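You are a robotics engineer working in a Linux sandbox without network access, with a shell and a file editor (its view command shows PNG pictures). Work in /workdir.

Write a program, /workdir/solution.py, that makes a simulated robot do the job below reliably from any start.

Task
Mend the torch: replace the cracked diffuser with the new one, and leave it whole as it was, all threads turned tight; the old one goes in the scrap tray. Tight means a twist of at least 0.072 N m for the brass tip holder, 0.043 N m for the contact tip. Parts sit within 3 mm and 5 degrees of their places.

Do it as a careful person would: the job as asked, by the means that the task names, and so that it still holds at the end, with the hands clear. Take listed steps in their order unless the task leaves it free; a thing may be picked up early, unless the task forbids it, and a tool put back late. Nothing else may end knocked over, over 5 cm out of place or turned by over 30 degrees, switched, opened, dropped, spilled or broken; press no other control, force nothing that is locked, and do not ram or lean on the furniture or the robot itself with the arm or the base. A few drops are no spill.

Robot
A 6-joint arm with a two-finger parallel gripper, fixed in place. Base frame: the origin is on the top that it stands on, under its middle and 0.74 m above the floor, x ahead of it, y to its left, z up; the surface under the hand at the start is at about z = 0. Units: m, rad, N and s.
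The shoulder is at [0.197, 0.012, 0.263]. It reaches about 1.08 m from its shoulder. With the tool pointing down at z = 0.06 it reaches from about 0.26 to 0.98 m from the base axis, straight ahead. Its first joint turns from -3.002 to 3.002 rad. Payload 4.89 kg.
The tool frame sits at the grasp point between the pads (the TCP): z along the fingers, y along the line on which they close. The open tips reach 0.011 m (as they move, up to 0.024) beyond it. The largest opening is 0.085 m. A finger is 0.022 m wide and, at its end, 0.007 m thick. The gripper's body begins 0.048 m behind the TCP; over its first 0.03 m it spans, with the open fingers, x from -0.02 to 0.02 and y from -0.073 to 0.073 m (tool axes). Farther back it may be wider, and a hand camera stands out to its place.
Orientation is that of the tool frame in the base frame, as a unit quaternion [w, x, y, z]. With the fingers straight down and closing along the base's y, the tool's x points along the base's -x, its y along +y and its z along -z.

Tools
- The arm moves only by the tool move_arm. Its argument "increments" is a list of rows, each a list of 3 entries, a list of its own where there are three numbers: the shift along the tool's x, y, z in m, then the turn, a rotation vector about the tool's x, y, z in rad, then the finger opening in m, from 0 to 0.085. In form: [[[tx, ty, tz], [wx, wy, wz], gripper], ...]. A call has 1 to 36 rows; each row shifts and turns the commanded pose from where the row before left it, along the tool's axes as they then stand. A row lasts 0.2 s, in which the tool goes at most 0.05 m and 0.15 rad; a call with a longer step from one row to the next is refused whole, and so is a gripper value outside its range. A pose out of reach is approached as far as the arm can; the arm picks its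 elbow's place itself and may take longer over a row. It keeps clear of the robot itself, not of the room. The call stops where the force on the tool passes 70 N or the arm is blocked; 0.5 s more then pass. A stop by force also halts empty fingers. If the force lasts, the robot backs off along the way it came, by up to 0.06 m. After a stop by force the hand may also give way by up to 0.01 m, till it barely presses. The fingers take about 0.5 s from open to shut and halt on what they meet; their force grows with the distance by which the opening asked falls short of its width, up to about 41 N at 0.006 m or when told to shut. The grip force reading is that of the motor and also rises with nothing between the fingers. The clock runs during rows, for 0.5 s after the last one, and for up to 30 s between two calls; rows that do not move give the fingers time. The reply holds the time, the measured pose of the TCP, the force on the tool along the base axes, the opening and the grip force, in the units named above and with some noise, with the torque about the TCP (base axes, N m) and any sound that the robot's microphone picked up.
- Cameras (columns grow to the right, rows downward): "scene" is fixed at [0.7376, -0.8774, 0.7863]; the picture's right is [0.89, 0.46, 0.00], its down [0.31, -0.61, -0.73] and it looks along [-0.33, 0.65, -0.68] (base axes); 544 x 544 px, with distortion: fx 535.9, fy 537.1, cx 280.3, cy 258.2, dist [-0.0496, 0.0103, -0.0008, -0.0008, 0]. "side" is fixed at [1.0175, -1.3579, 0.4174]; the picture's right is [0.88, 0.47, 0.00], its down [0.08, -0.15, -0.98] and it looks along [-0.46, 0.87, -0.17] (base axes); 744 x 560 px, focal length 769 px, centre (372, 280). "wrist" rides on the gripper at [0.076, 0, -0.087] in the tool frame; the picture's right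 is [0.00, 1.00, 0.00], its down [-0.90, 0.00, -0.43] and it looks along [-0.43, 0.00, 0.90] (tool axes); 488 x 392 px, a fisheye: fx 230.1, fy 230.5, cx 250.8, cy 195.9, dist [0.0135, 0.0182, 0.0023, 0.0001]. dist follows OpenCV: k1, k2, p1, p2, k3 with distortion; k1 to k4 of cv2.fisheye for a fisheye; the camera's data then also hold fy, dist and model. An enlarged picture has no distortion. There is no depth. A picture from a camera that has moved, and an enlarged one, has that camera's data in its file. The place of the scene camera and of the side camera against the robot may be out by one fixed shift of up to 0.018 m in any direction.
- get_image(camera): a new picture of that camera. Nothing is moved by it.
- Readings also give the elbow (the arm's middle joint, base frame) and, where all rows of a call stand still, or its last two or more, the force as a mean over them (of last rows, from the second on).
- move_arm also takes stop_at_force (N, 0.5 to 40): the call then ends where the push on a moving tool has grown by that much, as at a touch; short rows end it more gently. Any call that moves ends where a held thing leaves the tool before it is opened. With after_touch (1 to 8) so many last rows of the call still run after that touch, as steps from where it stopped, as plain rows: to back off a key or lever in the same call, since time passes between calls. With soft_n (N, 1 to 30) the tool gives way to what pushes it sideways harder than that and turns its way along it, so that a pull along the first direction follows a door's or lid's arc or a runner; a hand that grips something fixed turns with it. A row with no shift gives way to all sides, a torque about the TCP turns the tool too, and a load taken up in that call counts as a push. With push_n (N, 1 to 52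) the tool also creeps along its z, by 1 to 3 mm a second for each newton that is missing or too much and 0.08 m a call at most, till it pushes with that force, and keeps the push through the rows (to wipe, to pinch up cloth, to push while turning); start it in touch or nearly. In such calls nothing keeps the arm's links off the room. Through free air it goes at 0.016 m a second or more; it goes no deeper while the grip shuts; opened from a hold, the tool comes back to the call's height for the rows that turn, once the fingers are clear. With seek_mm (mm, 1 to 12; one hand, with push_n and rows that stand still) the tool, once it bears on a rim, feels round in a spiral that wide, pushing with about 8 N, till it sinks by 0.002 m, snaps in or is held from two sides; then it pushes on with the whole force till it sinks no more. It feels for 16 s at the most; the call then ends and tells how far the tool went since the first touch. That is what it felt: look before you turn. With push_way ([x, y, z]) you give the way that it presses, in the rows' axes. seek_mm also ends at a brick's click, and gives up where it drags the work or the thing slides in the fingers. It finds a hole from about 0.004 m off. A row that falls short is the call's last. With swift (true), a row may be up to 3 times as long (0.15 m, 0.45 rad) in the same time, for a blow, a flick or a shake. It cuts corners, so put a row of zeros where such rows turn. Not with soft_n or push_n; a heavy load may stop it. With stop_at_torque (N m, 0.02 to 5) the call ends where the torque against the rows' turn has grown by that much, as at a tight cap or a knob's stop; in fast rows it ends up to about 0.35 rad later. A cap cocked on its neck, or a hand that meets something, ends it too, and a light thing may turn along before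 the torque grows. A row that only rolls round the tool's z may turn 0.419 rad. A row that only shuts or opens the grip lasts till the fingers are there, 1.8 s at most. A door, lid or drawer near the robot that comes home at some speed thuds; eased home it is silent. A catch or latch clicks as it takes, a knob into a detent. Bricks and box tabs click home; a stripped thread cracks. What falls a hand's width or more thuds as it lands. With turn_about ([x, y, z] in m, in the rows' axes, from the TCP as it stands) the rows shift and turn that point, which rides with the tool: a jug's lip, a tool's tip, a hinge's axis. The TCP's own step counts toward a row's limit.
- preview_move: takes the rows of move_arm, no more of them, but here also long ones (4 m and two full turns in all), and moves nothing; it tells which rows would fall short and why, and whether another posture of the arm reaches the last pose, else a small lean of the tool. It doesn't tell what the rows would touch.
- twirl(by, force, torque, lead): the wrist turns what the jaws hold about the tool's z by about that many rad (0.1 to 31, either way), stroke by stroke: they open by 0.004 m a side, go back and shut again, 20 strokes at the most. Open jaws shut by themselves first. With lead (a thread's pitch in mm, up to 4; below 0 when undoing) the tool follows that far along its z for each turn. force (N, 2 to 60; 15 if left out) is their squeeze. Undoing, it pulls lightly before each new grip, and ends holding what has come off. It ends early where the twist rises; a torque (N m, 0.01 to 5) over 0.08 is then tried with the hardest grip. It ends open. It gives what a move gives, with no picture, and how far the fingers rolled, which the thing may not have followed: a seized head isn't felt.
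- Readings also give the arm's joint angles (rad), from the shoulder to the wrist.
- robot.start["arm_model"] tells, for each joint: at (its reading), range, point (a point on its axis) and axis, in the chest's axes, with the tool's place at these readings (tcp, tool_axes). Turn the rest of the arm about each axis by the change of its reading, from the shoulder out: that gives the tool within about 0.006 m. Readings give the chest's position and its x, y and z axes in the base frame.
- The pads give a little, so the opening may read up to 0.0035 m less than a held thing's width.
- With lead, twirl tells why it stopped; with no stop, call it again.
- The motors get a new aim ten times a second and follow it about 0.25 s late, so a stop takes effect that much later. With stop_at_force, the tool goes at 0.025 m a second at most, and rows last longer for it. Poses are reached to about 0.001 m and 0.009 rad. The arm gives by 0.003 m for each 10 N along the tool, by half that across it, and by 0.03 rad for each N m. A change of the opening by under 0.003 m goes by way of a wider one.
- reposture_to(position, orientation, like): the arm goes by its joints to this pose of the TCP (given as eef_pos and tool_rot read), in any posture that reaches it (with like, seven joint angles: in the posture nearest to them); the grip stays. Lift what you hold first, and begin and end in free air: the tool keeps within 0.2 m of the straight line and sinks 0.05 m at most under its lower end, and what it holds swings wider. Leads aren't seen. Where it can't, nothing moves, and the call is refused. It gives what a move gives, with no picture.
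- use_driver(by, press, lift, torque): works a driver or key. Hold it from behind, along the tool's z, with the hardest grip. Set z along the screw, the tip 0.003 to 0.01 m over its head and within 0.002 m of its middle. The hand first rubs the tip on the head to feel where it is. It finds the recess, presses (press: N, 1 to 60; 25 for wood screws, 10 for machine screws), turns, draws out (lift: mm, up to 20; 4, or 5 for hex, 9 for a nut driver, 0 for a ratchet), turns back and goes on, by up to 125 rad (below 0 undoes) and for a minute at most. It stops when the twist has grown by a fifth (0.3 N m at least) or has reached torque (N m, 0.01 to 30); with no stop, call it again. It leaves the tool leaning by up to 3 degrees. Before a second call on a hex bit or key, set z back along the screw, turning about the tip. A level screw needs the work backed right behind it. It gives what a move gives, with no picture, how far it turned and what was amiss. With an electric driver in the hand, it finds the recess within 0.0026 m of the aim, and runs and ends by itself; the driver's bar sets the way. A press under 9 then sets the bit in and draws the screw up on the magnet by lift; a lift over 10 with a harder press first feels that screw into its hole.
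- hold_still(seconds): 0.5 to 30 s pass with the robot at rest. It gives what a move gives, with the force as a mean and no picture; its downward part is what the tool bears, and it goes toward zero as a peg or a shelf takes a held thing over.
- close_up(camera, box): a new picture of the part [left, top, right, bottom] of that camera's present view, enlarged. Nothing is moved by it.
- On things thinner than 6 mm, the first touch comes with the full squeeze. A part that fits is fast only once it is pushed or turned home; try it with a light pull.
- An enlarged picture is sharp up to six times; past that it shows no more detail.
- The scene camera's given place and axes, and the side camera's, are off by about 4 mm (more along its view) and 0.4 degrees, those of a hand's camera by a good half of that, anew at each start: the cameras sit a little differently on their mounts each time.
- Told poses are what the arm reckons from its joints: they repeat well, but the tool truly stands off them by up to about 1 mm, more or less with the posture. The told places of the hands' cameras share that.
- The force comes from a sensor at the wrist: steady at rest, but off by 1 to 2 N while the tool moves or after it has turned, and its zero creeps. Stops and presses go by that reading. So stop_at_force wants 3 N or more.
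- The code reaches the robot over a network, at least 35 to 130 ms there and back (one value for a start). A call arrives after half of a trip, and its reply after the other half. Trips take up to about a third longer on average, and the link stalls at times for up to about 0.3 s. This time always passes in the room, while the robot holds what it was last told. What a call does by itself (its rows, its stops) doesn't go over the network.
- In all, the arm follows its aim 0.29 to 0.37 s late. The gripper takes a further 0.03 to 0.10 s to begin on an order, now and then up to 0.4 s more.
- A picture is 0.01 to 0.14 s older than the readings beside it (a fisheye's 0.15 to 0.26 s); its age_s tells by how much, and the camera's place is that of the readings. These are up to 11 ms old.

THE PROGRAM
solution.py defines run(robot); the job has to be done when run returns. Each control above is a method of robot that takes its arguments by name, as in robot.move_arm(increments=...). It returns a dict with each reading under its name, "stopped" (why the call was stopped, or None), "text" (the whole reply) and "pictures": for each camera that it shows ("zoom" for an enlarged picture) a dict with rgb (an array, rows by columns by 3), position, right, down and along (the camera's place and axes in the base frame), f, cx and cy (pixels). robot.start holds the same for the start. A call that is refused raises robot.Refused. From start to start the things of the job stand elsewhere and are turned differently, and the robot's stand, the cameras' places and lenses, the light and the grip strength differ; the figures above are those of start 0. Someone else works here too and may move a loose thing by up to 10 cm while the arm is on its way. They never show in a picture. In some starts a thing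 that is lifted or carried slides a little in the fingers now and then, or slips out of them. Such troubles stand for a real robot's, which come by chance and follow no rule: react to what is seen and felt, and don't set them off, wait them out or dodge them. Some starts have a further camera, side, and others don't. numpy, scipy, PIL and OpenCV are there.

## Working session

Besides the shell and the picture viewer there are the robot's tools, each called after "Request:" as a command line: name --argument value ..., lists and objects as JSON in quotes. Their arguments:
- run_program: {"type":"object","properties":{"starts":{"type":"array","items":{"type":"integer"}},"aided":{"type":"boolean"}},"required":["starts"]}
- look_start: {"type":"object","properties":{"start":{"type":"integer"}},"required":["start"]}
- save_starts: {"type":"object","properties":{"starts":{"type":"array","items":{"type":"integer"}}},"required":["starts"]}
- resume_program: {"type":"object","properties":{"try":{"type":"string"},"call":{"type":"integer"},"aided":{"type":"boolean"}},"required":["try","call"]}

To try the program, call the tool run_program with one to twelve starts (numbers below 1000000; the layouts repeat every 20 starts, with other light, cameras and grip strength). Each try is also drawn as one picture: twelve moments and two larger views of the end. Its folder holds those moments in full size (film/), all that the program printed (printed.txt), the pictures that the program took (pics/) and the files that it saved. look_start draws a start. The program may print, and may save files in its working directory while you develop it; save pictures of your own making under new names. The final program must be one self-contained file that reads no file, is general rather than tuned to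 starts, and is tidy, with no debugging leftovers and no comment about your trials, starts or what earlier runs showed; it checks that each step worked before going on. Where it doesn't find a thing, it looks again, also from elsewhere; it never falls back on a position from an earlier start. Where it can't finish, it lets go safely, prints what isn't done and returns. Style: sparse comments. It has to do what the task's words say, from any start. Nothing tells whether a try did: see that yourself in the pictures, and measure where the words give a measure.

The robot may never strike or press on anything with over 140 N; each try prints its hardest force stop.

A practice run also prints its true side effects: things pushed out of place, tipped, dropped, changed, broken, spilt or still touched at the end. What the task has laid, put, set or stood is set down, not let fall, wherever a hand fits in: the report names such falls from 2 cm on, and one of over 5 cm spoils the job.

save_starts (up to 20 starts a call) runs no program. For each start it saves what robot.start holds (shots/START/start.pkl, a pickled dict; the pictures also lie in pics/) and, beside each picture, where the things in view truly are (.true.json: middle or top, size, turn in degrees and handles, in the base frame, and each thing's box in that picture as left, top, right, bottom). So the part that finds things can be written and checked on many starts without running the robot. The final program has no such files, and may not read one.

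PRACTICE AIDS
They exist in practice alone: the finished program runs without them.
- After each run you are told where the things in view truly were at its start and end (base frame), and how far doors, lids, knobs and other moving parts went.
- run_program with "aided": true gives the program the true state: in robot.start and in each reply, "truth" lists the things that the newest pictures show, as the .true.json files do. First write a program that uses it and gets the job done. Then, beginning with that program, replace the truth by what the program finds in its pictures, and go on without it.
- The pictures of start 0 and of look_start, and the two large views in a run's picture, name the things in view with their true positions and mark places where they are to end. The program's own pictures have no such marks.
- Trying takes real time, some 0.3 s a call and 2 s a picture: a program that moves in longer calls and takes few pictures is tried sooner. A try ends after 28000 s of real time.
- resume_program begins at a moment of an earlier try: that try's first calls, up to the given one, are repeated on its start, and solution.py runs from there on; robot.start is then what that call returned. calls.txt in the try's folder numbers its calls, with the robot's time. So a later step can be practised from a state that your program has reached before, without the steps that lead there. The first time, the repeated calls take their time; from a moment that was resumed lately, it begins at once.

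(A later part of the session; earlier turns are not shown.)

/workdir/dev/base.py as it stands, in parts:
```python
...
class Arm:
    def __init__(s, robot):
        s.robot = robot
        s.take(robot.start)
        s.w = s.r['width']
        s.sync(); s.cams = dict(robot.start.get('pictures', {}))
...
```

```bash
cd /workdir/dev; sed -i "s/s.w = s.r\['width'\]/s.w = min(0.085, s.r['width'])/" base.py; cat base.py e10.py > ../solution.py
```

```text
(no output)
```

Request:
run_program --starts '[1]' --aided true

```text
start 1: the program ran to its end; ended at 280 s after 198 calls; force stops 0; side effects: none; picture: runs/016_start1/film.png
truly, at the start (base frame, m): diffuser middle [0.487, -0.438, 0.01], turned 94.0 degrees; contact tip middle [0.378, -0.428, 0.164], turned -45.0 degrees; copper nozzle middle [0.378, -0.428, 0.135], turned -45.0 degrees; scrap top [0.547, -0.58, 0.004], turned 136.0 degrees
truly, at the end (base frame, m): diffuser middle [0.487, -0.438, 0.01], turned 94.0 degrees; insulator ring middle [0.222, -0.584, 0.004], turned -45.0 degrees; spatter guard middle [0.251, -0.472, 0.013], turned -45.0 degrees; brass tip holder middle [0.194, -0.357, 0.011], turned 75.0 degrees; contact tip middle [0.194, -0.357, 0.031], turned 75.0 degrees; copper nozzle middle [0.336, -0.555, 0.046], turned -45.0 degrees; cracked diffuser middle [0.548, -0.58, 0.014], turned -45.0 degrees; scrap top [0.547, -0.58, 0.004], turned 136.0 degrees; leaflet middle [0.533, -0.221, 0.133], turned -50.0 degrees; scrap tray middle [0.547, -0.58, 0.014], turned 136.0 degrees
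lift copper nozzle w 0.0274 (array([  0.,  -0., -26.]), 0) ['heard: pop']
low copper nozzle w 0.0274 (array([  0.,  -0., -25.]), 0) []
set copper nozzle 0.0001
lift spatter guard w 0.0213 (array([  0.,  -0., -17.]), 0) []
low spatter guard w 0.0213 (array([  1.,  -0., -18.]), 0) []
set spatter guard -0.0001
lift brass tip holder w 0.016 (array([ -0.,   1., -15.]), 0) []
low brass tip holder w 0.016 (array([ -0.,   1., -15.]), 0) []
set brass tip holder 0.0
lift insulator ring w 0.0201 (array([  0.,  -0., -21.]), 1) []
low insulator ring w 0.0201 (array([  1.,  -0., -22.]), 1) []
set insulator ring -0.0007
lift cracked diffuser w 0.0198 (array([  1.,  -0., -20.]), 0) []
low cracked diffuser w 0.0198 (array([  1.,   0., -20.]), 0) []
set cracked diffuser 0.0039
back insulator ring w 0.0201 (array([  1.,  -0., -21.]), 0) []
set insulator ring -0.0003
back brass tip holder w 0.016 (array([ -1.,   1., -15.]), 0) []
set brass tip holder 0.0003
back spatter guard w 0.0213 (array([  0.,  -1., -17.]), 0) []
set spatter guard -0.0004
back copper nozzle w 0.0274 (array([ -0.,  -0., -25.]), 0) []
set copper nozzle -0.0002
```

```bash
ls /workdir/runs/016_start1
```

```text
calls.txt
film
film.png
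log.pkl
pics
printed.txt
solution.py
```

```bash
cd /workdir/dev; (cat base.py; echo "import builtins
_f = open('dbg.txt','w')
def print(*a): builtins.print(*a, file=_f, flush=True)"; cat e10.py) > ../solution.py
```

```text
(no output)
```

Request:
run_program --starts '[2,3,5,6,8,11,14,16,17]' --aided true

```text
start 2: the program ran to its end; ended at 286 s after 198 calls; force stops 0; side effects: none; picture: runs/017_start2/film.png
truly, at the start (base frame, m): diffuser middle [0.369, -0.253, 0.01], turned -110.0 degrees; spatter guard middle [0.378, -0.357, 0.146], turned -45.0 degrees; contact tip middle [0.378, -0.357, 0.164], turned -45.0 degrees; copper nozzle middle [0.378, -0.357, 0.135], turned -45.0 degrees; scrap top [0.52, -0.445, 0.004], turned 139.0 degrees; leaflet middle [0.58, -0.113, 0.133], turned -44.0 degrees
truly, at the end (base frame, m): diffuser middle [0.369, -0.253, 0.01], turned -110.0 degrees; insulator ring middle [0.406, -0.583, 0.004], turned -47.0 degrees; spatter guard middle [0.25, -0.4, 0.013], turned -44.0 degrees; brass tip holder middle [0.221, -0.511, 0.011], turned 75.0 degrees; contact tip middle [0.221, -0.511, 0.031], turned 75.0 degrees; copper nozzle middle [0.335, -0.484, 0.046], turned -44.0 degrees; cracked diffuser middle [0.519, -0.445, 0.014], turned -45.0 degrees; scrap top [0.52, -0.445, 0.004], turned 139.0 degrees; leaflet middle [0.58, -0.113, 0.133], turned -44.0 degrees; scrap tray middle [0.52, -0.445, 0.014], turned 139.0 degrees

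start 3: the program ran to its end; ended at 249 s after 188 calls; force stops 0; side effects: none; picture: runs/017_start3/film.png
truly, at the start (base frame, m): diffuser middle [0.464, -0.622, 0.01], turned 0.0 degrees; spatter guard middle [0.343, -0.392, 0.146], turned -45.0 degrees; contact tip middle [0.343, -0.392, 0.164], turned -45.0 degrees; copper nozzle middle [0.343, -0.392, 0.135], turned -45.0 degrees; scrap top [0.462, -0.397, 0.004], turned 9.0 degrees; leaflet middle [0.62, -0.129, 0.133], turned -36.0 degrees
truly, at the end (base frame, m): diffuser middle [0.464, -0.622, 0.01], turned 0.0 degrees; insulator ring middle [0.186, -0.548, 0.004], turned -26.0 degrees; spatter guard middle [0.215, -0.435, 0.013], turned -45.0 degrees; brass tip holder middle [0.144, -0.333, 0.011], turned 75.0 degrees; contact tip middle [0.144, -0.333, 0.031], turned 75.0 degrees; copper nozzle middle [0.392, -0.542, 0.014], turned -100.0 degrees; cracked diffuser middle [0.462, -0.397, 0.014], turned -45.0 degrees; scrap top [0.462, -0.397, 0.004], turned 9.0 degrees; scrap tray middle [0.462, -0.397, 0.014], turned 9.0 degrees

start 5: the program ran to its end; ended at 272 s after 198 calls; force stops 0; side effects: none; picture: runs/017_start5/film.png
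truly, at the start (base frame, m): diffuser middle [0.458, -0.335, 0.01], turned 27.0 degrees; spatter guard middle [0.414, -0.392, 0.146], turned -45.0 degrees; contact tip middle [0.414, -0.392, 0.164], turned -45.0 degrees; copper nozzle middle [0.414, -0.392, 0.135], turned -45.0 degrees; scrap top [0.393, -0.542, 0.004], turned 131.0 degrees; scrap tray middle [0.393, -0.542, 0.014], turned 131.0 degrees
truly, at the end (base frame, m): diffuser middle [0.458, -0.335, 0.01], turned 27.0 degrees; insulator ring middle [0.542, -0.633, 0.004], turned -45.0 degrees; spatter guard middle [0.23, -0.52, 0.013], turned -44.0 degrees; brass tip holder middle [0.16, -0.391, 0.011], turned 75.0 degrees; contact tip middle [0.16, -0.391, 0.031], turned 75.0 degrees; copper nozzle middle [0.272, -0.391, 0.046], turned -45.0 degrees; cracked diffuser middle [0.393, -0.542, 0.014], turned -45.0 degrees; scrap top [0.393, -0.542, 0.004], turned 131.0 degrees; leaflet middle [0.556, -0.109, 0.133], turned -66.0 degrees; scrap tray middle [0.393, -0.542, 0.014], turned 131.0 degrees

start 6: the program ran to its end; ended at 261 s after 188 calls; force stops 0; side effects: none; picture: runs/017_start6/film.png
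truly, at the start (base frame, m): diffuser middle [0.384, -0.315, 0.01], turned 115.0 degrees; copper nozzle middle [0.449, -0.357, 0.135], turned -45.0 degrees; scrap top [0.629, -0.46, 0.004], turned -45.0 degrees
truly, at the end (base frame, m): diffuser middle [0.384, -0.315, 0.01], turned 115.0 degrees; insulator ring middle [0.443, -0.602, 0.004], turned -47.0 degrees; spatter guard middle [0.307, -0.414, 0.013], turned -45.0 degrees; brass tip holder middle [0.265, -0.286, 0.011], turned 75.0 degrees; contact tip middle [0.265, -0.286, 0.031], turned 75.0 degrees; copper nozzle middle [0.407, -0.484, 0.046], turned -44.0 degrees; cracked diffuser middle [0.629, -0.46, 0.014], turned -45.0 degrees; scrap top [0.629, -0.46, 0.004], turned -45.0 degrees; leaflet middle [0.615, -0.073, 0.133], turned -56.0 degrees; scrap tray middle [0.629, -0.46, 0.014], turned -45.0 degrees

start 8: the program ran to its end; ended at 266 s after 198 calls; force stops 0; side effects: none; picture: runs/017_start8/film.png
truly, at the start (base frame, m): diffuser middle [0.614, 0.285, 0.01], turned 87.0 degrees; spatter guard middle [0.57, 0.165, 0.146], turned 0.0 degrees; contact tip middle [0.57, 0.165, 0.164], turned 0.0 degrees; copper nozzle middle [0.57, 0.165, 0.135], turned 0.0 degrees; scrap top [0.806, 0.105, 0.004], turned -118.0 degrees
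truly, at the end (base frame, m): diffuser middle [0.614, 0.285, 0.01], turned 87.0 degrees; insulator ring middle [0.569, -0.055, 0.004], turned 26.0 degrees; spatter guard middle [0.51, 0.044, 0.013], turned 2.0 degrees; brass tip holder middle [0.389, 0.085, 0.011], turned 120.0 degrees; contact tip middle [0.389, 0.085, 0.031], turned 120.0 degrees; copper nozzle middle [0.63, 0.044, 0.046], turned 0.0 degrees; cracked diffuser middle [0.806, 0.105, 0.014], turned -16.0 degrees; scrap top [0.806, 0.105, 0.004], turned -118.0 degrees; leaflet middle [0.46, 0.505, 0.133], turned 16.0 degrees; scrap tray middle [0.806, 0.105, 0.014], turned -118.0 degrees

start 11: the program ran to its end; ended at 275 s after 198 calls; force stops 0; side effects: none; picture: runs/017_start11/film.png
truly, at the start (base frame, m): diffuser middle [0.485, -0.546, 0.01], turned 135.0 degrees; contact tip middle [0.414, -0.392, 0.164], turned -45.0 degrees; copper nozzle middle [0.414, -0.392, 0.135], turned -45.0 degrees; scrap top [0.466, -0.325, 0.004], turned 146.0 degrees; leaflet middle [0.543, -0.099, 0.133], turned -48.0 degrees
truly, at the end (base frame, m): diffuser middle [0.485, -0.546, 0.01], turned 135.0 degrees; insulator ring middle [0.174, -0.435, 0.004], turned -45.0 degrees; spatter guard middle [0.357, -0.534, 0.013], turned -43.0 degrees; brass tip holder middle [0.23, -0.322, 0.011], turned 75.0 degrees; contact tip middle [0.23, -0.322, 0.031], turned 75.0 degrees; copper nozzle middle [0.287, -0.435, 0.046], turned -44.0 degrees; cracked diffuser middle [0.466, -0.325, 0.014], turned -45.0 degrees; scrap top [0.466, -0.325, 0.004], turned 146.0 degrees; scrap tray middle [0.466, -0.325, 0.014], turned 146.0 degrees

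start 14: the program ran to its end; ended at 258 s after 198 calls; force stops 0; side effects: none; picture: runs/017_start14/film.png
truly, at the start (base frame, m): diffuser middle [0.563, -0.363, 0.01], turned 168.0 degrees; spatter guard middle [0.449, -0.357, 0.146], turned -45.0 degrees; contact tip middle [0.449, -0.357, 0.164], turned -45.0 degrees; copper nozzle middle [0.449, -0.357, 0.135], turned -45.0 degrees; scrap top [0.629, -0.46, 0.004], turned -45.0 degrees; leaflet middle [0.638, -0.21, 0.133], turned -50.0 degrees
truly, at the end (base frame, m): diffuser middle [0.563, -0.363, 0.01], turned 168.0 degrees; insulator ring middle [0.492, -0.57, 0.004], turned -45.0 degrees; spatter guard middle [0.322, -0.401, 0.013], turned -45.0 degrees; brass tip holder middle [0.265, -0.287, 0.011], turned 75.0 degrees; contact tip middle [0.265, -0.287, 0.031], turned 75.0 degrees; copper nozzle middle [0.406, -0.485, 0.046], turned -44.0 degrees; cracked diffuser middle [0.629, -0.461, 0.014], turned -45.0 degrees; scrap top [0.629, -0.46, 0.004], turned -45.0 degrees; leaflet middle [0.638, -0.21, 0.133], turned -50.0 degrees; scrap tray middle [0.629, -0.46, 0.014], turned -45.0 degrees

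start 16: the program ran to its end; ended at 274 s after 198 calls; force stops 0; side effects: none; picture: runs/017_start16/film.png
truly, at the start (base frame, m): diffuser middle [0.635, -0.535, 0.01], turned -77.0 degrees; spatter guard middle [0.449, -0.357, 0.146], turned -45.0 degrees; contact tip middle [0.449, -0.357, 0.164], turned -45.0 degrees; copper nozzle middle [0.449, -0.357, 0.135], turned -45.0 degrees; scrap top [0.54, -0.438, 0.004], turned 128.0 degrees; leaflet middle [0.781, -0.206, 0.133], turned -64.0 degrees
truly, at the end (base frame, m): diffuser middle [0.635, -0.535, 0.01], turned -77.0 degrees; insulator ring middle [0.465, -0.598, 0.004], turned -45.0 degrees; spatter guard middle [0.38, -0.512, 0.013], turned -45.0 degrees; brass tip holder middle [0.265, -0.285, 0.011], turned 75.0 degrees; contact tip middle [0.265, -0.285, 0.031], turned 75.0 degrees; copper nozzle middle [0.323, -0.4, 0.046], turned -44.0 degrees; cracked diffuser middle [0.54, -0.437, 0.014], turned -45.0 degrees; scrap top [0.54, -0.438, 0.004], turned 128.0 degrees; scrap tray middle [0.54, -0.438, 0.014], turned 128.0 degrees; leaflet middle [0.781, -0.206, 0.133], turned -64.0 degrees

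start 17: the program ran to its end; ended at 267 s after 198 calls; force stops 0; side effects: none; picture: runs/017_start17/film.png
truly, at the start (base frame, m): diffuser middle [0.362, -0.23, 0.01], turned 65.0 degrees; spatter guard middle [0.414, -0.322, 0.146], turned -45.0 degrees; contact tip middle [0.414, -0.322, 0.164], turned -45.0 degrees; copper nozzle middle [0.414, -0.322, 0.135], turned -45.0 degrees; scrap top [0.581, -0.471, 0.004], turned 38.0 degrees; leaflet middle [0.619, -0.054, 0.133], turned -37.0 degrees
truly, at the end (base frame, m): diffuser middle [0.362, -0.23, 0.01], turned 65.0 degrees; insulator ring middle [0.429, -0.562, 0.004], turned -45.0 degrees; spatter guard middle [0.287, -0.365, 0.013], turned -44.0 degrees; brass tip holder middle [0.259, -0.477, 0.011], turned 75.0 degrees; contact tip middle [0.259, -0.477, 0.031], turned 75.0 degrees; copper nozzle middle [0.372, -0.449, 0.046], turned -44.0 degrees; cracked diffuser middle [0.581, -0.471, 0.014], turned -45.0 degrees; scrap top [0.581, -0.471, 0.004], turned 38.0 degrees; leaflet middle [0.619, -0.054, 0.133], turned -37.0 degrees; scrap tray middle [0.581, -0.471, 0.014], turned 38.0 degrees
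```

```bash
cd /workdir/runs; for d in 017_*; do echo "== $d"; sed -e 's/array(//; s/  */ /g; s/copper //; s/spatter //; s/brass tip //; s/insulator //; s/cracked diffuser/old/; s/\[\]//; s/\.,/,/g; s/ w 0.0/ /; s/[][()]//g' $d/dbg.txt | tr '\n' ';' | cut -c1-900; echo; done
```

```text
== 017_start11
lift nozzle 272  -0, -0, -25., 0 'heard: pop';low nozzle 272  0, -1, -24., 0 ;set nozzle -0.0003;lift guard 212  1, -0, -17., 0 ;low guard 212  -0, -1, -16., 0 ;set guard -0.0009;lift holder 16  1, -1, -19., 0 ;low holder 16  0, -1, -19., 0 ;set holder 0.0039;lift ring 2  -0, -2, -22., 0 ;low ring 2  0, -1, -21., 0 ;set ring -0.0003;lift old 196  -0, -0, -21., 1 ;low old 196  1, -1, -21., 1 ;set old 0.0043;back ring 2  1, -1, -21., 0 ;set ring -0.0004;back holder 16  -0, -1, -21., 0 ;set holder 0.0034;back guard 212  -0, -1, -16., 0 ;set guard 0.0;back nozzle 272  -0, -1, -25., 0 ;set nozzle 0.0;

== 017_start14
lift nozzle 274  0, -0, -25., 0 'heard: pop';low nozzle 274  -0, -1, -24., 0 ;set nozzle -0.0001;lift guard 211  0, -0, -17., 0 ;low guard 211  0, -0, -17., 0 ;set guard 0.0002;lift holder 159  -0, -0, -14., 0 ;low holder 159  -0, -1, -15., 0 ;set holder 0.0007;lift ring 2  -0, -0, -21., 0 ;low ring 2  0, 0, -20., 0 ;set ring -0.0005;lift old 196  -0, 0, -20., 0 ;low old 196  -0, -0, -20., 0 ;set old 0.0039;back ring 2  -0, -0, -21., 0 ;set ring -0.0001;back holder 159  -0, -1, -16., 0 ;set holder -0.0001;back guard 211  -0, -1, -18., 0 ;set guard 0.0004;back nozzle 274  0, -1, -26., 0 ;set nozzle 0.0006;

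== 017_start16
lift nozzle 273  0, -1, -25., 0 'heard: pop';low nozzle 273  0, -1, -25., 0 ;set nozzle 0.0001;lift guard 213  1, -0, -17., 0 ;low guard 213  0, -1, -18., 0 ;set guard -0.0001;lift holder 159  -0, 1, -14., 0 ;low holder 159  0, 1, -15., 0 ;set holder -0.0002;lift ring 2  1, -0, -21., 0 ;low ring 2  0, -1, -22., 0 ;set ring -0.0001;lift old 197  -0, -0, -20., 0 ;low old 197  0, 1, -20., 0 ;set old 0.0039;back ring 2  1, -0, -21., 0 ;set ring -0.0004;back holder 159  1, 1, -14., 0 ;set holder -0.0006;back guard 213  0, -1, -16., 0 ;set guard -0.0005;back nozzle 273  1, -1, -25., 0 ;set nozzle -0.0008;

== 017_start17
lift nozzle 271  -1, -1, -26., 0 'heard: pop';low nozzle 271  0, -1, -26., 0 ;set nozzle 0.0005;lift guard 211  -0, -1, -17., 0 ;low guard 211  0, -1, -18., 0 ;set guard 0.0004;lift holder 158  0, -0, -14., 0 ;low holder 158  0, 0, -15., 0 ;set holder -0.0002;lift ring 201  -0, 0, -20., 0 ;low ring 201  -0, -0, -21., 0 ;set ring -0.0007;lift old 195  -1, -0, -20., 0 ;low old 195  -1, 1, -20., 0 ;set old 0.0039;back ring 201  -1, -1, -20., 0 ;set ring -0.0005;back holder 158  -0, -0, -14., 0 ;set holder 0.0002;back guard 211  -1, -0, -18., 0 ;set guard 0.0001;back nozzle 271  -0, -1, -26., 0 ;set nozzle -0.0003;

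== 017_start2
lift nozzle 272  0, -1, -26., 0 'heard: pop';low nozzle 272  -1, -1, -26., 0 ;set nozzle 0.0005;lift guard 212  0, -0, -18., 0 ;low guard 212  -1, -1, -18., 0 ;set guard 0.0001;lift holder 16  -1, 1, -14., 0 ;low holder 16  -1, 1, -15., 0 ;set holder -0.0001;lift ring 2  0, -0, -21., 0 ;low ring 2  0, -0, -21., 0 ;set ring -0.0007;lift old 196  -0, -0, -20., 0 ;low old 196  -0, -1, -20., 0 ;set old 0.0035;back ring 2  0, -0, -20., 0 ;set ring -0.0004;back holder 16  -1, 1, -14., 0 ;set holder -0.0002;back guard 212  -0, -1, -17., 0 ;set guard 0.0;back nozzle 272  -0, -1, -25., 0 ;set nozzle -0.0002;

== 017_start3
lift nozzle 273  0, -1, -27., 0 'heard: pop';low nozzle   92, -23, -200., 90 'stopped in row 3: the held thing left the tool; the commanded pose is now the measured one';set nozzle -0.0037;lift guard 213  -0, -1, -19., 0 ;low guard 213  0, -1, -19., 0 ;set guard 0.002;lift holder 159  -0, 1, -14., 0 ;low holder 159  -0, 0, -17., 0 ;set holder 0.002;lift ring 2  0, -1, -21., 0 ;low ring 2  1, -0, -21., 0 ;set ring -0.0008;lift old 197  1, -1, -21., 0 ;low old 197  0, 0, -21., 0 ;set old 0.0049;back ring 197  0, -1, -19., 0 ;set ring -0.0004;back holder 159  -0, 1, -17., 0 ;set holder 0.001;back guard 213  1, -1, -18., 0 ;set guard -0.0013;MOVED nozzle {'name': 'copper nozzle', 'centre': 0.392, -0.542, 0.014, 'size': 0.028, 0.028, 0.092, 'yaw': -100.0, 'tilt': 90, 'foot_top_z': -0.002, 0.03};

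== 017_start5
lift nozzle 272  0, -1, -25., 0 'heard: pop';low nozzle 272  -0, -1, -25., 0 ;set nozzle -0.0003;lift guard 211  -0, -1, -16., 0 ;low guard 211  1, -1, -17., 0 ;set guard -0.0002;lift holder 16  0, -0, -15., 0 ;low holder 16  -0, 0, -15., 0 ;set holder 0.0002;lift ring 2  0, -0, -21., 0 ;low ring 2  -0, -1, -21., 0 ;set ring -0.0002;lift old 195  0, 0, -20., 0 ;low old 195  -0, -0, -20., 0 ;set old 0.0036;back ring 2  0, -0, -21., 0 ;set ring -0.0005;back holder 16  -1, 1, -15., 1 ;set holder -0.0004;back guard 211  0, -1, -16., 0 ;set guard -0.0003;back nozzle 272  -0, 1, -25., 0 ;set nozzle 0.0004;

== 017_start6
lift nozzle 271  0, -1, -25., 0 'heard: pop';low nozzle 271  0, -0, -25., 0 ;set nozzle -0.0004;lift guard 212  0, -0, -17., 0 ;low guard 212  1, -0, -17., 0 ;set guard -0.0001;lift holder 161  -0, -0, -14., 0 ;low holder 161  0, 0, -14., 0 ;set holder -0.0011;lift ring 2  1, -0, -23., 0 ;low ring 2  0, 0, -22., 0 ;set ring 0.0005;lift old 196  0, 0, -20., 0 ;low old 196  -0, 0, -19., 0 ;set old 0.004;MOVED ring {'name': 'insulator ring', 'centre': 0.443, -0.602, 0.004, 'size': 0.02, 0.02, 0.008, 'yaw': -47.0, 'tilt': 0, 'foot_top_z': 0.0, 0.008};back holder 161  -0, -1, -13., 0 ;set holder -0.0001;back guard 212  -0, -1, -17., 0 ;set guard -0.0004;back nozzle 271  0, -1, -25., 0 ;set nozzle 0.0001;

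== 017_start8
lift nozzle 272  0, -0, -25., 0 'heard: pop';low nozzle 272  0, -1, -25., 0 ;set nozzle -0.0001;lift guard 212  1, -0, -16., 0 ;low guard 212  0, -0, -16., 0 ;set guard -0.0016;lift holder 16  -0, -1, -14., 0 ;low holder 16  -1, -0, -15., 0 ;set holder -0.0007;lift ring 2  -1, 0, -22., 0 ;low ring 2  -0, -0, -22., 0 ;set ring 0.0003;lift old 188  0, -1, -20., 0 ;low old 188  0, -0, -20., 0 ;set old 0.0038;back ring 2  0, -0, -21., 0 ;set ring -0.0012;back holder 16  0, -0, -13., 1 ;set holder -0.0001;back guard 212  -0, 0, -15., 0 ;set guard 0.0002;back nozzle 272  0, -1, -26., 0 ;set nozzle 0.0004;
```

```bash
cd /workdir; ls; ls dev runs; cat dev/base.py; cat dev/e10.py; cat dev/tile.py dev/last.sh
```

```text
dev
pics
runs
shots
solution.py
start0
dev:
base.py
e1.py
e10.py
e2.py
e3.py
e4.py
e5.py
e6.py
e7.py
e8.py
e9.py
last.sh
tile.py

runs:
002_start0
003_start0
004_start0
005_start0
006_start0
007_start0
008_start0
009_start0
010_start0
011_start0
012_start0
013_start0
014_start0
015_start1
015_start10
015_start11
015_start12
015_start2
015_start3
015_start4
015_start5
015_start6
015_start7
015_start8
015_start9
016_start1
017_start11
017_start14
017_start16
017_start17
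017_start2
017_start3
017_start5
017_start6
017_start8
import numpy as np, cv2, pickle
from scipy.spatial.transform import Rotation as Rot

DOWN = np.diag([-1.0, 1.0, -1.0])

def rz(a):
    return Rot.from_rotvec([0, 0, a]).as_matrix()

def project(pic, P):
    d = np.asarray(P, float) - pic['position']
    x, y, z = d @ pic['right'], d @ pic['down'], d @ pic['along']
    k = pic.get('dist')
    if pic.get('model') == 'fisheye':
        r = np.hypot(x, y) + 1e-12
        t = np.arctan2(r, z)
        s = t * (1 + k[0]*t**2 + k[1]*t**4 + k[2]*t**6 + k[3]*t**8) / r
        u, v = x*s, y*s
    else:
        u, v = x/z, y/z
        if k is not None:
            r2 = u*u + v*v
            g = 1 + k[0]*r2 + k[1]*r2**2 + k[4]*r2**3
            u, v = u*g + 2*k[2]*u*v + k[3]*(r2+2*u*u), v*g + k[2]*(r2+2*v*v) + 2*k[3]*u*v
    return np.stack([pic['cx'] + pic['f']*u, pic['cy'] + pic.get('fy', pic['f'])*v], -1)

class Arm:
    def __init__(s, robot):
        s.robot = robot
        s.take(robot.start)
        s.w = min(0.085, s.r['width'])
        s.sync(); s.cams = dict(robot.start.get('pictures', {}))
    def sync(s):
        s.cp, s.cR, s.cyaw = s.p.copy(), s.R.copy(), s.yaw
    def take(s, r):
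        s.r = r
        s.p = np.array(r['eef_pos'])
        q = r['tool_rot']
        s.R = Rot.from_quat([q[1], q[2], q[3], q[0]]).as_matrix()
        m = s.R @ DOWN
        s.yaw = np.arctan2(m[1, 0], m[0, 0])
        return r
    def show(s, tag=''):
        r = s.r
        print(tag, 't', r['time_s'], 'p', r['eef_pos'], 'yaw %.3f' % s.yaw, 'tilt', np.round(s.R[:2, 2], 4), 'F', r['force'], 'T', r['torque'], 'w', r['width'], 'g', r['grasp_force'], 'q6', r['joint angles'][-1], 'err', np.round((s.p-s.cp)*1000,1), 'stop', bool(r['stopped']), '|', [l for l in r['text'].split('\n') if l.split(':')[0] not in ('time_s','eef_pos','tool_rot','force','torque','width','grasp_force','joint angles','elbow','chest position','chest axes', "joints allow a turn about the tool's z of")])
    def go(s, p=None, yaw=None, w=None, step=0.045, still=0, **kw):
        p = s.cp.copy() if p is None else np.asarray(p, float)
        yaw = s.cyaw if yaw is None else yaw
        if w is not None: s.w = w
        fix = Rot.from_matrix(rz(s.cyaw) @ DOWN @ s.cR.T).as_rotvec()
        rv = np.array([0, 0, yaw - s.cyaw]) + fix
        p0 = s.cp.copy()
        d = p - p0
        pure = np.linalg.norm(d) < 1e-9 and np.linalg.norm(fix) < 1e-9
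        n = int(max(1, np.ceil(np.linalg.norm(d)/step), np.ceil(np.linalg.norm(rv)/(0.41 if pure else 0.14))))
        rows, R = [], s.cR
        for i in range(n):
            R2 = rz(s.cyaw + (yaw - s.cyaw)*(i+1)/n) @ DOWN if i else rz(s.cyaw + (yaw - s.cyaw)/n) @ DOWN
            t = Rot.from_matrix(R.T @ R2).as_rotvec()
            rows.append([np.round(R.T @ d/n, 8).tolist(), np.round(t, 8).tolist(), s.w])
            R = R2
        rows += [[[0,0,0],[0,0,0],s.w]]*still
        s.cp, s.cR, s.cyaw = p, R, yaw
        for i in range(0, len(rows), 36):
            s.take(s.robot.move_arm(increments=rows[i:i+36], **kw))
            if s.r['stopped']:
                u = d/(np.linalg.norm(d)+1e-12)
                s.cp = p0 + u*((s.p-p0) @ u)
                break
        return s.r
    def rel(s, d=(0,0,0), **kw):
        return s.go(s.cp + np.array(d, float), **kw)
    def z(s, z, **kw):
        return s.go([s.cp[0], s.cp[1], z], **kw)
    def twirl(s, **kw):
        s.take(s.robot.twirl(**kw)); s.sync(); s.w = min(0.085, s.r['width'])
        return s.r
    def grip(s, w, still=2, **kw):
        s.w = w
        return s.take(s.robot.move_arm(increments=[[[0,0,0],[0,0,0],w]]*(1+still), **kw))
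    def zoom(s, cam, P, half):
        if cam not in s.cams: s.cams[cam] = s.robot.get_image(camera=cam)['pictures'][cam]
        pic = dict(s.cams[cam])
        if cam == 'wrist':
            pic['position'] = s.p + s.R @ [0.076, 0, -0.087]
            pic['right'], pic['down'], pic['along'] = s.R @ [0,1,0], s.R @ [-0.9028,0,-0.43], s.R @ [-0.43,0,0.9028]
        u, v = project(pic, P)
        h = half / np.linalg.norm(np.array(P) - pic['position']) * pic['f']
        r = s.robot.close_up(camera=cam, box=[int(u-h), int(v-h), int(u+h), int(v+h)])
        return r['pictures']['zoom']
    def truth(s, r=None):
        for t in (r or s.r).get('truth', []):
            if t['name'] not in ('leaflet','scrap','scrap tray'): print('    ', t['name'], t['centre'], t['yaw'], t['tilt'], t['foot_top_z'])

def twist(a, n=4):
    v = []
    for i in range(n):
        a.take(a.robot.hold_still(seconds=0.5)); v.append(a.r['torque'][2])
    return np.mean(v), np.std(v)
def extra(r):
    return [l for l in r['text'].split('\n') if l.split(':')[0] not in ('time_s','eef_pos','tool_rot','force','torque','width','grasp_force','joint angles','elbow','chest position','chest axes', 'mean force', "joints allow a turn about the tool's z of")]
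def show_parts(a, names=('brass tip holder', 'contact tip'), cam='side'):
    r = a.robot.get_image(camera=cam)
    print('   truth', [(t['name'], t['centre'], t['yaw'], t['tilt']) for t in r.get('truth', []) if t['name'] in names])
def absolute(a, p, yaw):
    R = rz(yaw) @ DOWN
    q = Rot.from_matrix(R).as_quat()
    a.take(a.robot.reposture_to(position=[float(v) for v in p], orientation=[q[3], q[0], q[1], q[2]], like=a.r['joint angles']))
    a.cp, a.cR, a.cyaw = np.array(p, float), R, yaw
LOG = []
def run(robot):
    try: flow(robot)
    finally: pickle.dump(LOG, open('log.pkl', 'wb'))
def flow(robot):
    a = Arm(robot)
    def tr(r): return {t['name']: t for t in r.get('truth', [])}
    def rec(tag, P=None, half=0.03):
        if P is None:
            r = robot.get_image(camera='wrist'); pic = r['pictures']['wrist']
        else:
            pic = dict(a.cams['wrist'])
            pic['position'] = a.p + a.R @ [0.076, 0, -0.087]
            pic['right'], pic['down'], pic['along'] = a.R @ [0,1,0], a.R @ [-0.9028,0,-0.43], a.R @ [-0.43,0,0.9028]
            u, v = project(pic, P); h = half / np.linalg.norm(np.array(P) - pic['position']) * pic['f']
            r = robot.close_up(camera='wrist', box=[int(u-h), int(v-h), int(u+h), int(v+h)]); pic = r['pictures']['zoom']
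        LOG.append(dict(tag=tag, pic=pic, p=a.p.copy(), R=a.R.copy(), truth=tr(r), w=a.r['width']))
        return tr(r)
    T = tr(robot.start)
    x, y = T['copper nozzle']['centre'][:2]; ty = np.radians(T['copper nozzle']['yaw'])
    az = np.arctan2(y, x) - 0.33
    a.go([a.cp[0], a.cp[1], max(0.38, a.cp[2])]); a.go([x, y, 0.38], yaw=az+np.pi/2, still=1); T.update(rec('survey'))
    a.z(0.26, still=1); rec('cal', [x,y,0.18], 0.022)
    a.z(0.212, still=1); rec('cal', [x,y,0.18], 0.022)
    a.go(yaw=az-np.pi/2, still=1); rec('cal', [x,y,0.18], 0.022)
    a.z(0.26, still=1); rec('cal', [x,y,0.18], 0.022)
    a.z(0.38, still=1); T.update(rec('survey'))
    yaw = ty + np.pi/2; yaw += np.round((az - yaw)/(np.pi/3))*np.pi/3
    busy = [(np.array([x,y]), 0.13), (np.array(T['diffuser']['centre'][:2]), 0.12), (np.array(T['scrap']['top'][:2]), 0.16)]
    front = np.array([np.sin(ty), -np.cos(ty)])
    def spot():
        c = [np.array([x,y]) + front*f + np.array([np.cos(ty), np.sin(ty)])*s for f in np.arange(0.08,0.22,0.02) for s in np.arange(-0.2,0.3,0.02)]
        c = [p for p in c if all(np.linalg.norm(p-q) > r for q, r in busy) and np.linalg.norm(p) > 0.36]
        p = min(c, key=lambda p: np.linalg.norm(p-[x,y])); busy.append((p, 0.11)); return p
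    def held(tag, name, zoff):
        t = rec(tag + ':' + name, a.p + [0,0,-0.01], 0.04).get(name)
        print(tag, name, 'w', a.r['width'], None if t is None else (np.round((np.array(t['centre'])-a.p)*1000), t['tilt']), extra(a.r))
    parks = {}
    for name, z, up, foot, top in [('copper nozzle', .160, .275, .089, .092), ('spatter guard', .163, .225, .133, .026), ('brass tip holder', .1585, .2, .133, .047), ('insulator ring', .1505, .2, .125, .008), ('cracked diffuser', .135, .2, .105, .02)]:
        a.go([x, y, 0.25], yaw=yaw, w=0.042); a.z(z, still=1); a.grip(0, still=0)
        if name == 'brass tip holder':
            zz = z
            a.grip(0.026, still=0); a.go(yaw=yaw-2*np.pi/3)
            for k in range(7):
                a.z(zz); a.grip(0, still=0); zz += 0.00125*4/6
                a.z(zz+0.0005); a.go(yaw=yaw+2*np.pi/3)
                if not a.z(zz+0.006, stop_at_force=5)['stopped']: break
                a.z(zz); a.grip(0.026, still=0); a.go(yaw=yaw-2*np.pi/3)
            a.z(0.19); a.go(yaw=yaw)
        a.z(up, step=0.01); held('lift', name, 0)
        p = np.array(T['scrap']['top'][:2]) if name == 'cracked diffuser' else spot()
        a.go([p[0], p[1], max(up, 0.22)]); 
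        if a.r['stopped']: print('STOP', extra(a.r))
        a.z(z-foot+0.025); held('low', name, 0)
        a.z(z-foot-0.005, stop_at_force=3); zs = a.p[2]; print('set', name, round(zs - (z-foot), 4))
        a.grip(0.05 if name != 'cracked diffuser' else 0.035, still=0); a.z(top+0.045, still=1); rec('hover:'+name, [p[0], p[1], top/2], 0.025+top/4)
        parks[name] = (p, zs, top); a.z(0.25)
    a.z(0.38); a.go([x, y, 0.38], still=1); rec('parked')
    for name in ('insulator ring', 'brass tip holder', 'spatter guard', 'copper nozzle'):
        p, zs, top = parks[name]
        a.go([p[0], p[1], 0.25], w=0.05); a.z(top+0.045, still=3); t = rec('hover:'+name, [p[0], p[1], top/2], 0.025+top/4).get(name)
        if t is None or np.linalg.norm(t['centre'][:2]-p) > 0.005: print('MOVED', name, t); a.z(0.25); continue
        a.z(zs, stop_at_force=5); a.grip(0, still=0); rec('got:'+name, a.p+[0,0,-0.01], 0.04); a.z(0.28); a.go([x, y, 0.28]); held('back', name, 0)
        a.go([p[0], p[1], 0.28]); a.z(zs+0.02); a.z(zs-0.005, stop_at_force=3); print('set', name, round(a.p[2]-zs, 4)); a.grip(0.05, still=0); a.z(0.25)
    d = T['diffuser']['centre']
    a.z(0.3); a.go([d[0], d[1], 0.3]); a.z(0.22, still=1); rec('high:diffuser', d, 0.04)
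import sys
from PIL import Image
out, cols, *fs = sys.argv[1:]
cols=int(cols)
ims=[Image.open(f).convert('RGB') for f in fs]
w=max(i.width for i in ims); h=max(i.height for i in ims)
rows=(len(ims)+cols-1)//cols
o=Image.new('RGB',(w*cols,h*rows))
for k,i in enumerate(ims): o.paste(i,((k%cols)*w,(k//cols)*h))
if o.width>1700: o=o.resize((1700,int(o.height*1700/o.width)),Image.LANCZOS)
o.save(out)
#!/bin/bash
cd /workdir; d=$(ls -d runs/* | tail -1); echo $d; cut -c1-${1:-200} $d/printed.txt | sed -e 's/mean force/mf/' -e 's/the force on the tool changed.*//' ; tail -1 $d/calls.txt
```

View /workdir/start0/pics/000_scene.png

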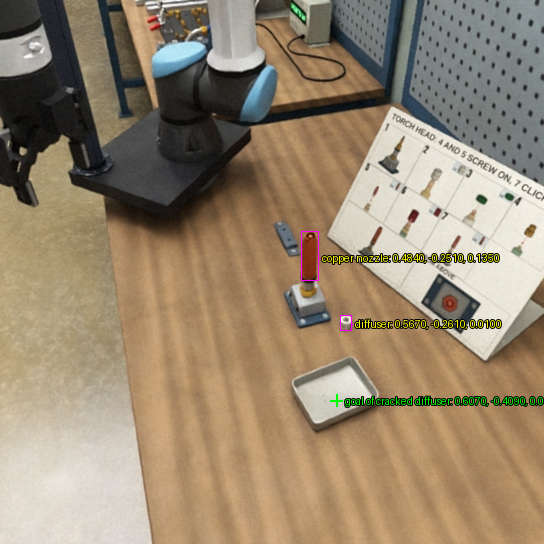

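View /workdir/start0/pics/000_wrist.png

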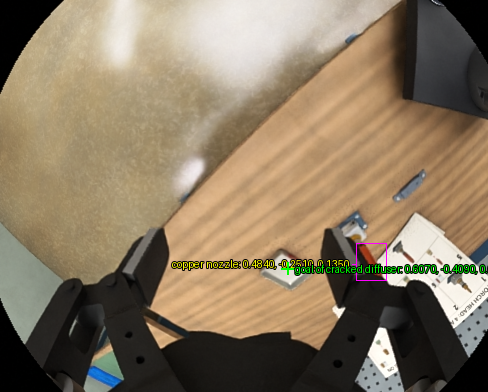

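```bash
cd /workdir; ls shots/0 shots/0/pics; python3 dev/tile.py /tmp/all.png 5 $(for i in $(seq 0 19); do ls shots/$i/pics/*scene.png; done); cat shots/0/pics/*scene*.true.json | head -c 3000
```

```text
shots/0:
pics
start.pkl

shots/0/pics:
000_scene.json
000_scene.png
000_scene.true.json
000_side.json
000_side.png
000_side.true.json
000_wrist.json
000_wrist.png
000_wrist.true.json
{"time_s": 0.0, "things": [{"name": "diffuser", "centre": [0.567, -0.261, 0.01], "size": [0.02, 0.02, 0.02], "yaw": -96.0, "tilt": 0, "foot_top_z": [0.0, 0.02], "box": [340, 315, 351, 330]}, {"name": "copper nozzle", "centre": [0.484, -0.251, 0.135], "size": [0.028, 0.028, 0.092], "yaw": -45.0, "tilt": 0, "foot_top_z": [0.089, 0.181], "box": [301, 231, 318, 280]}, {"name": "scrap", "top": [0.607, -0.409, 0.004], "size": [0.114, 0.084], "yaw": -128.0}]}
```

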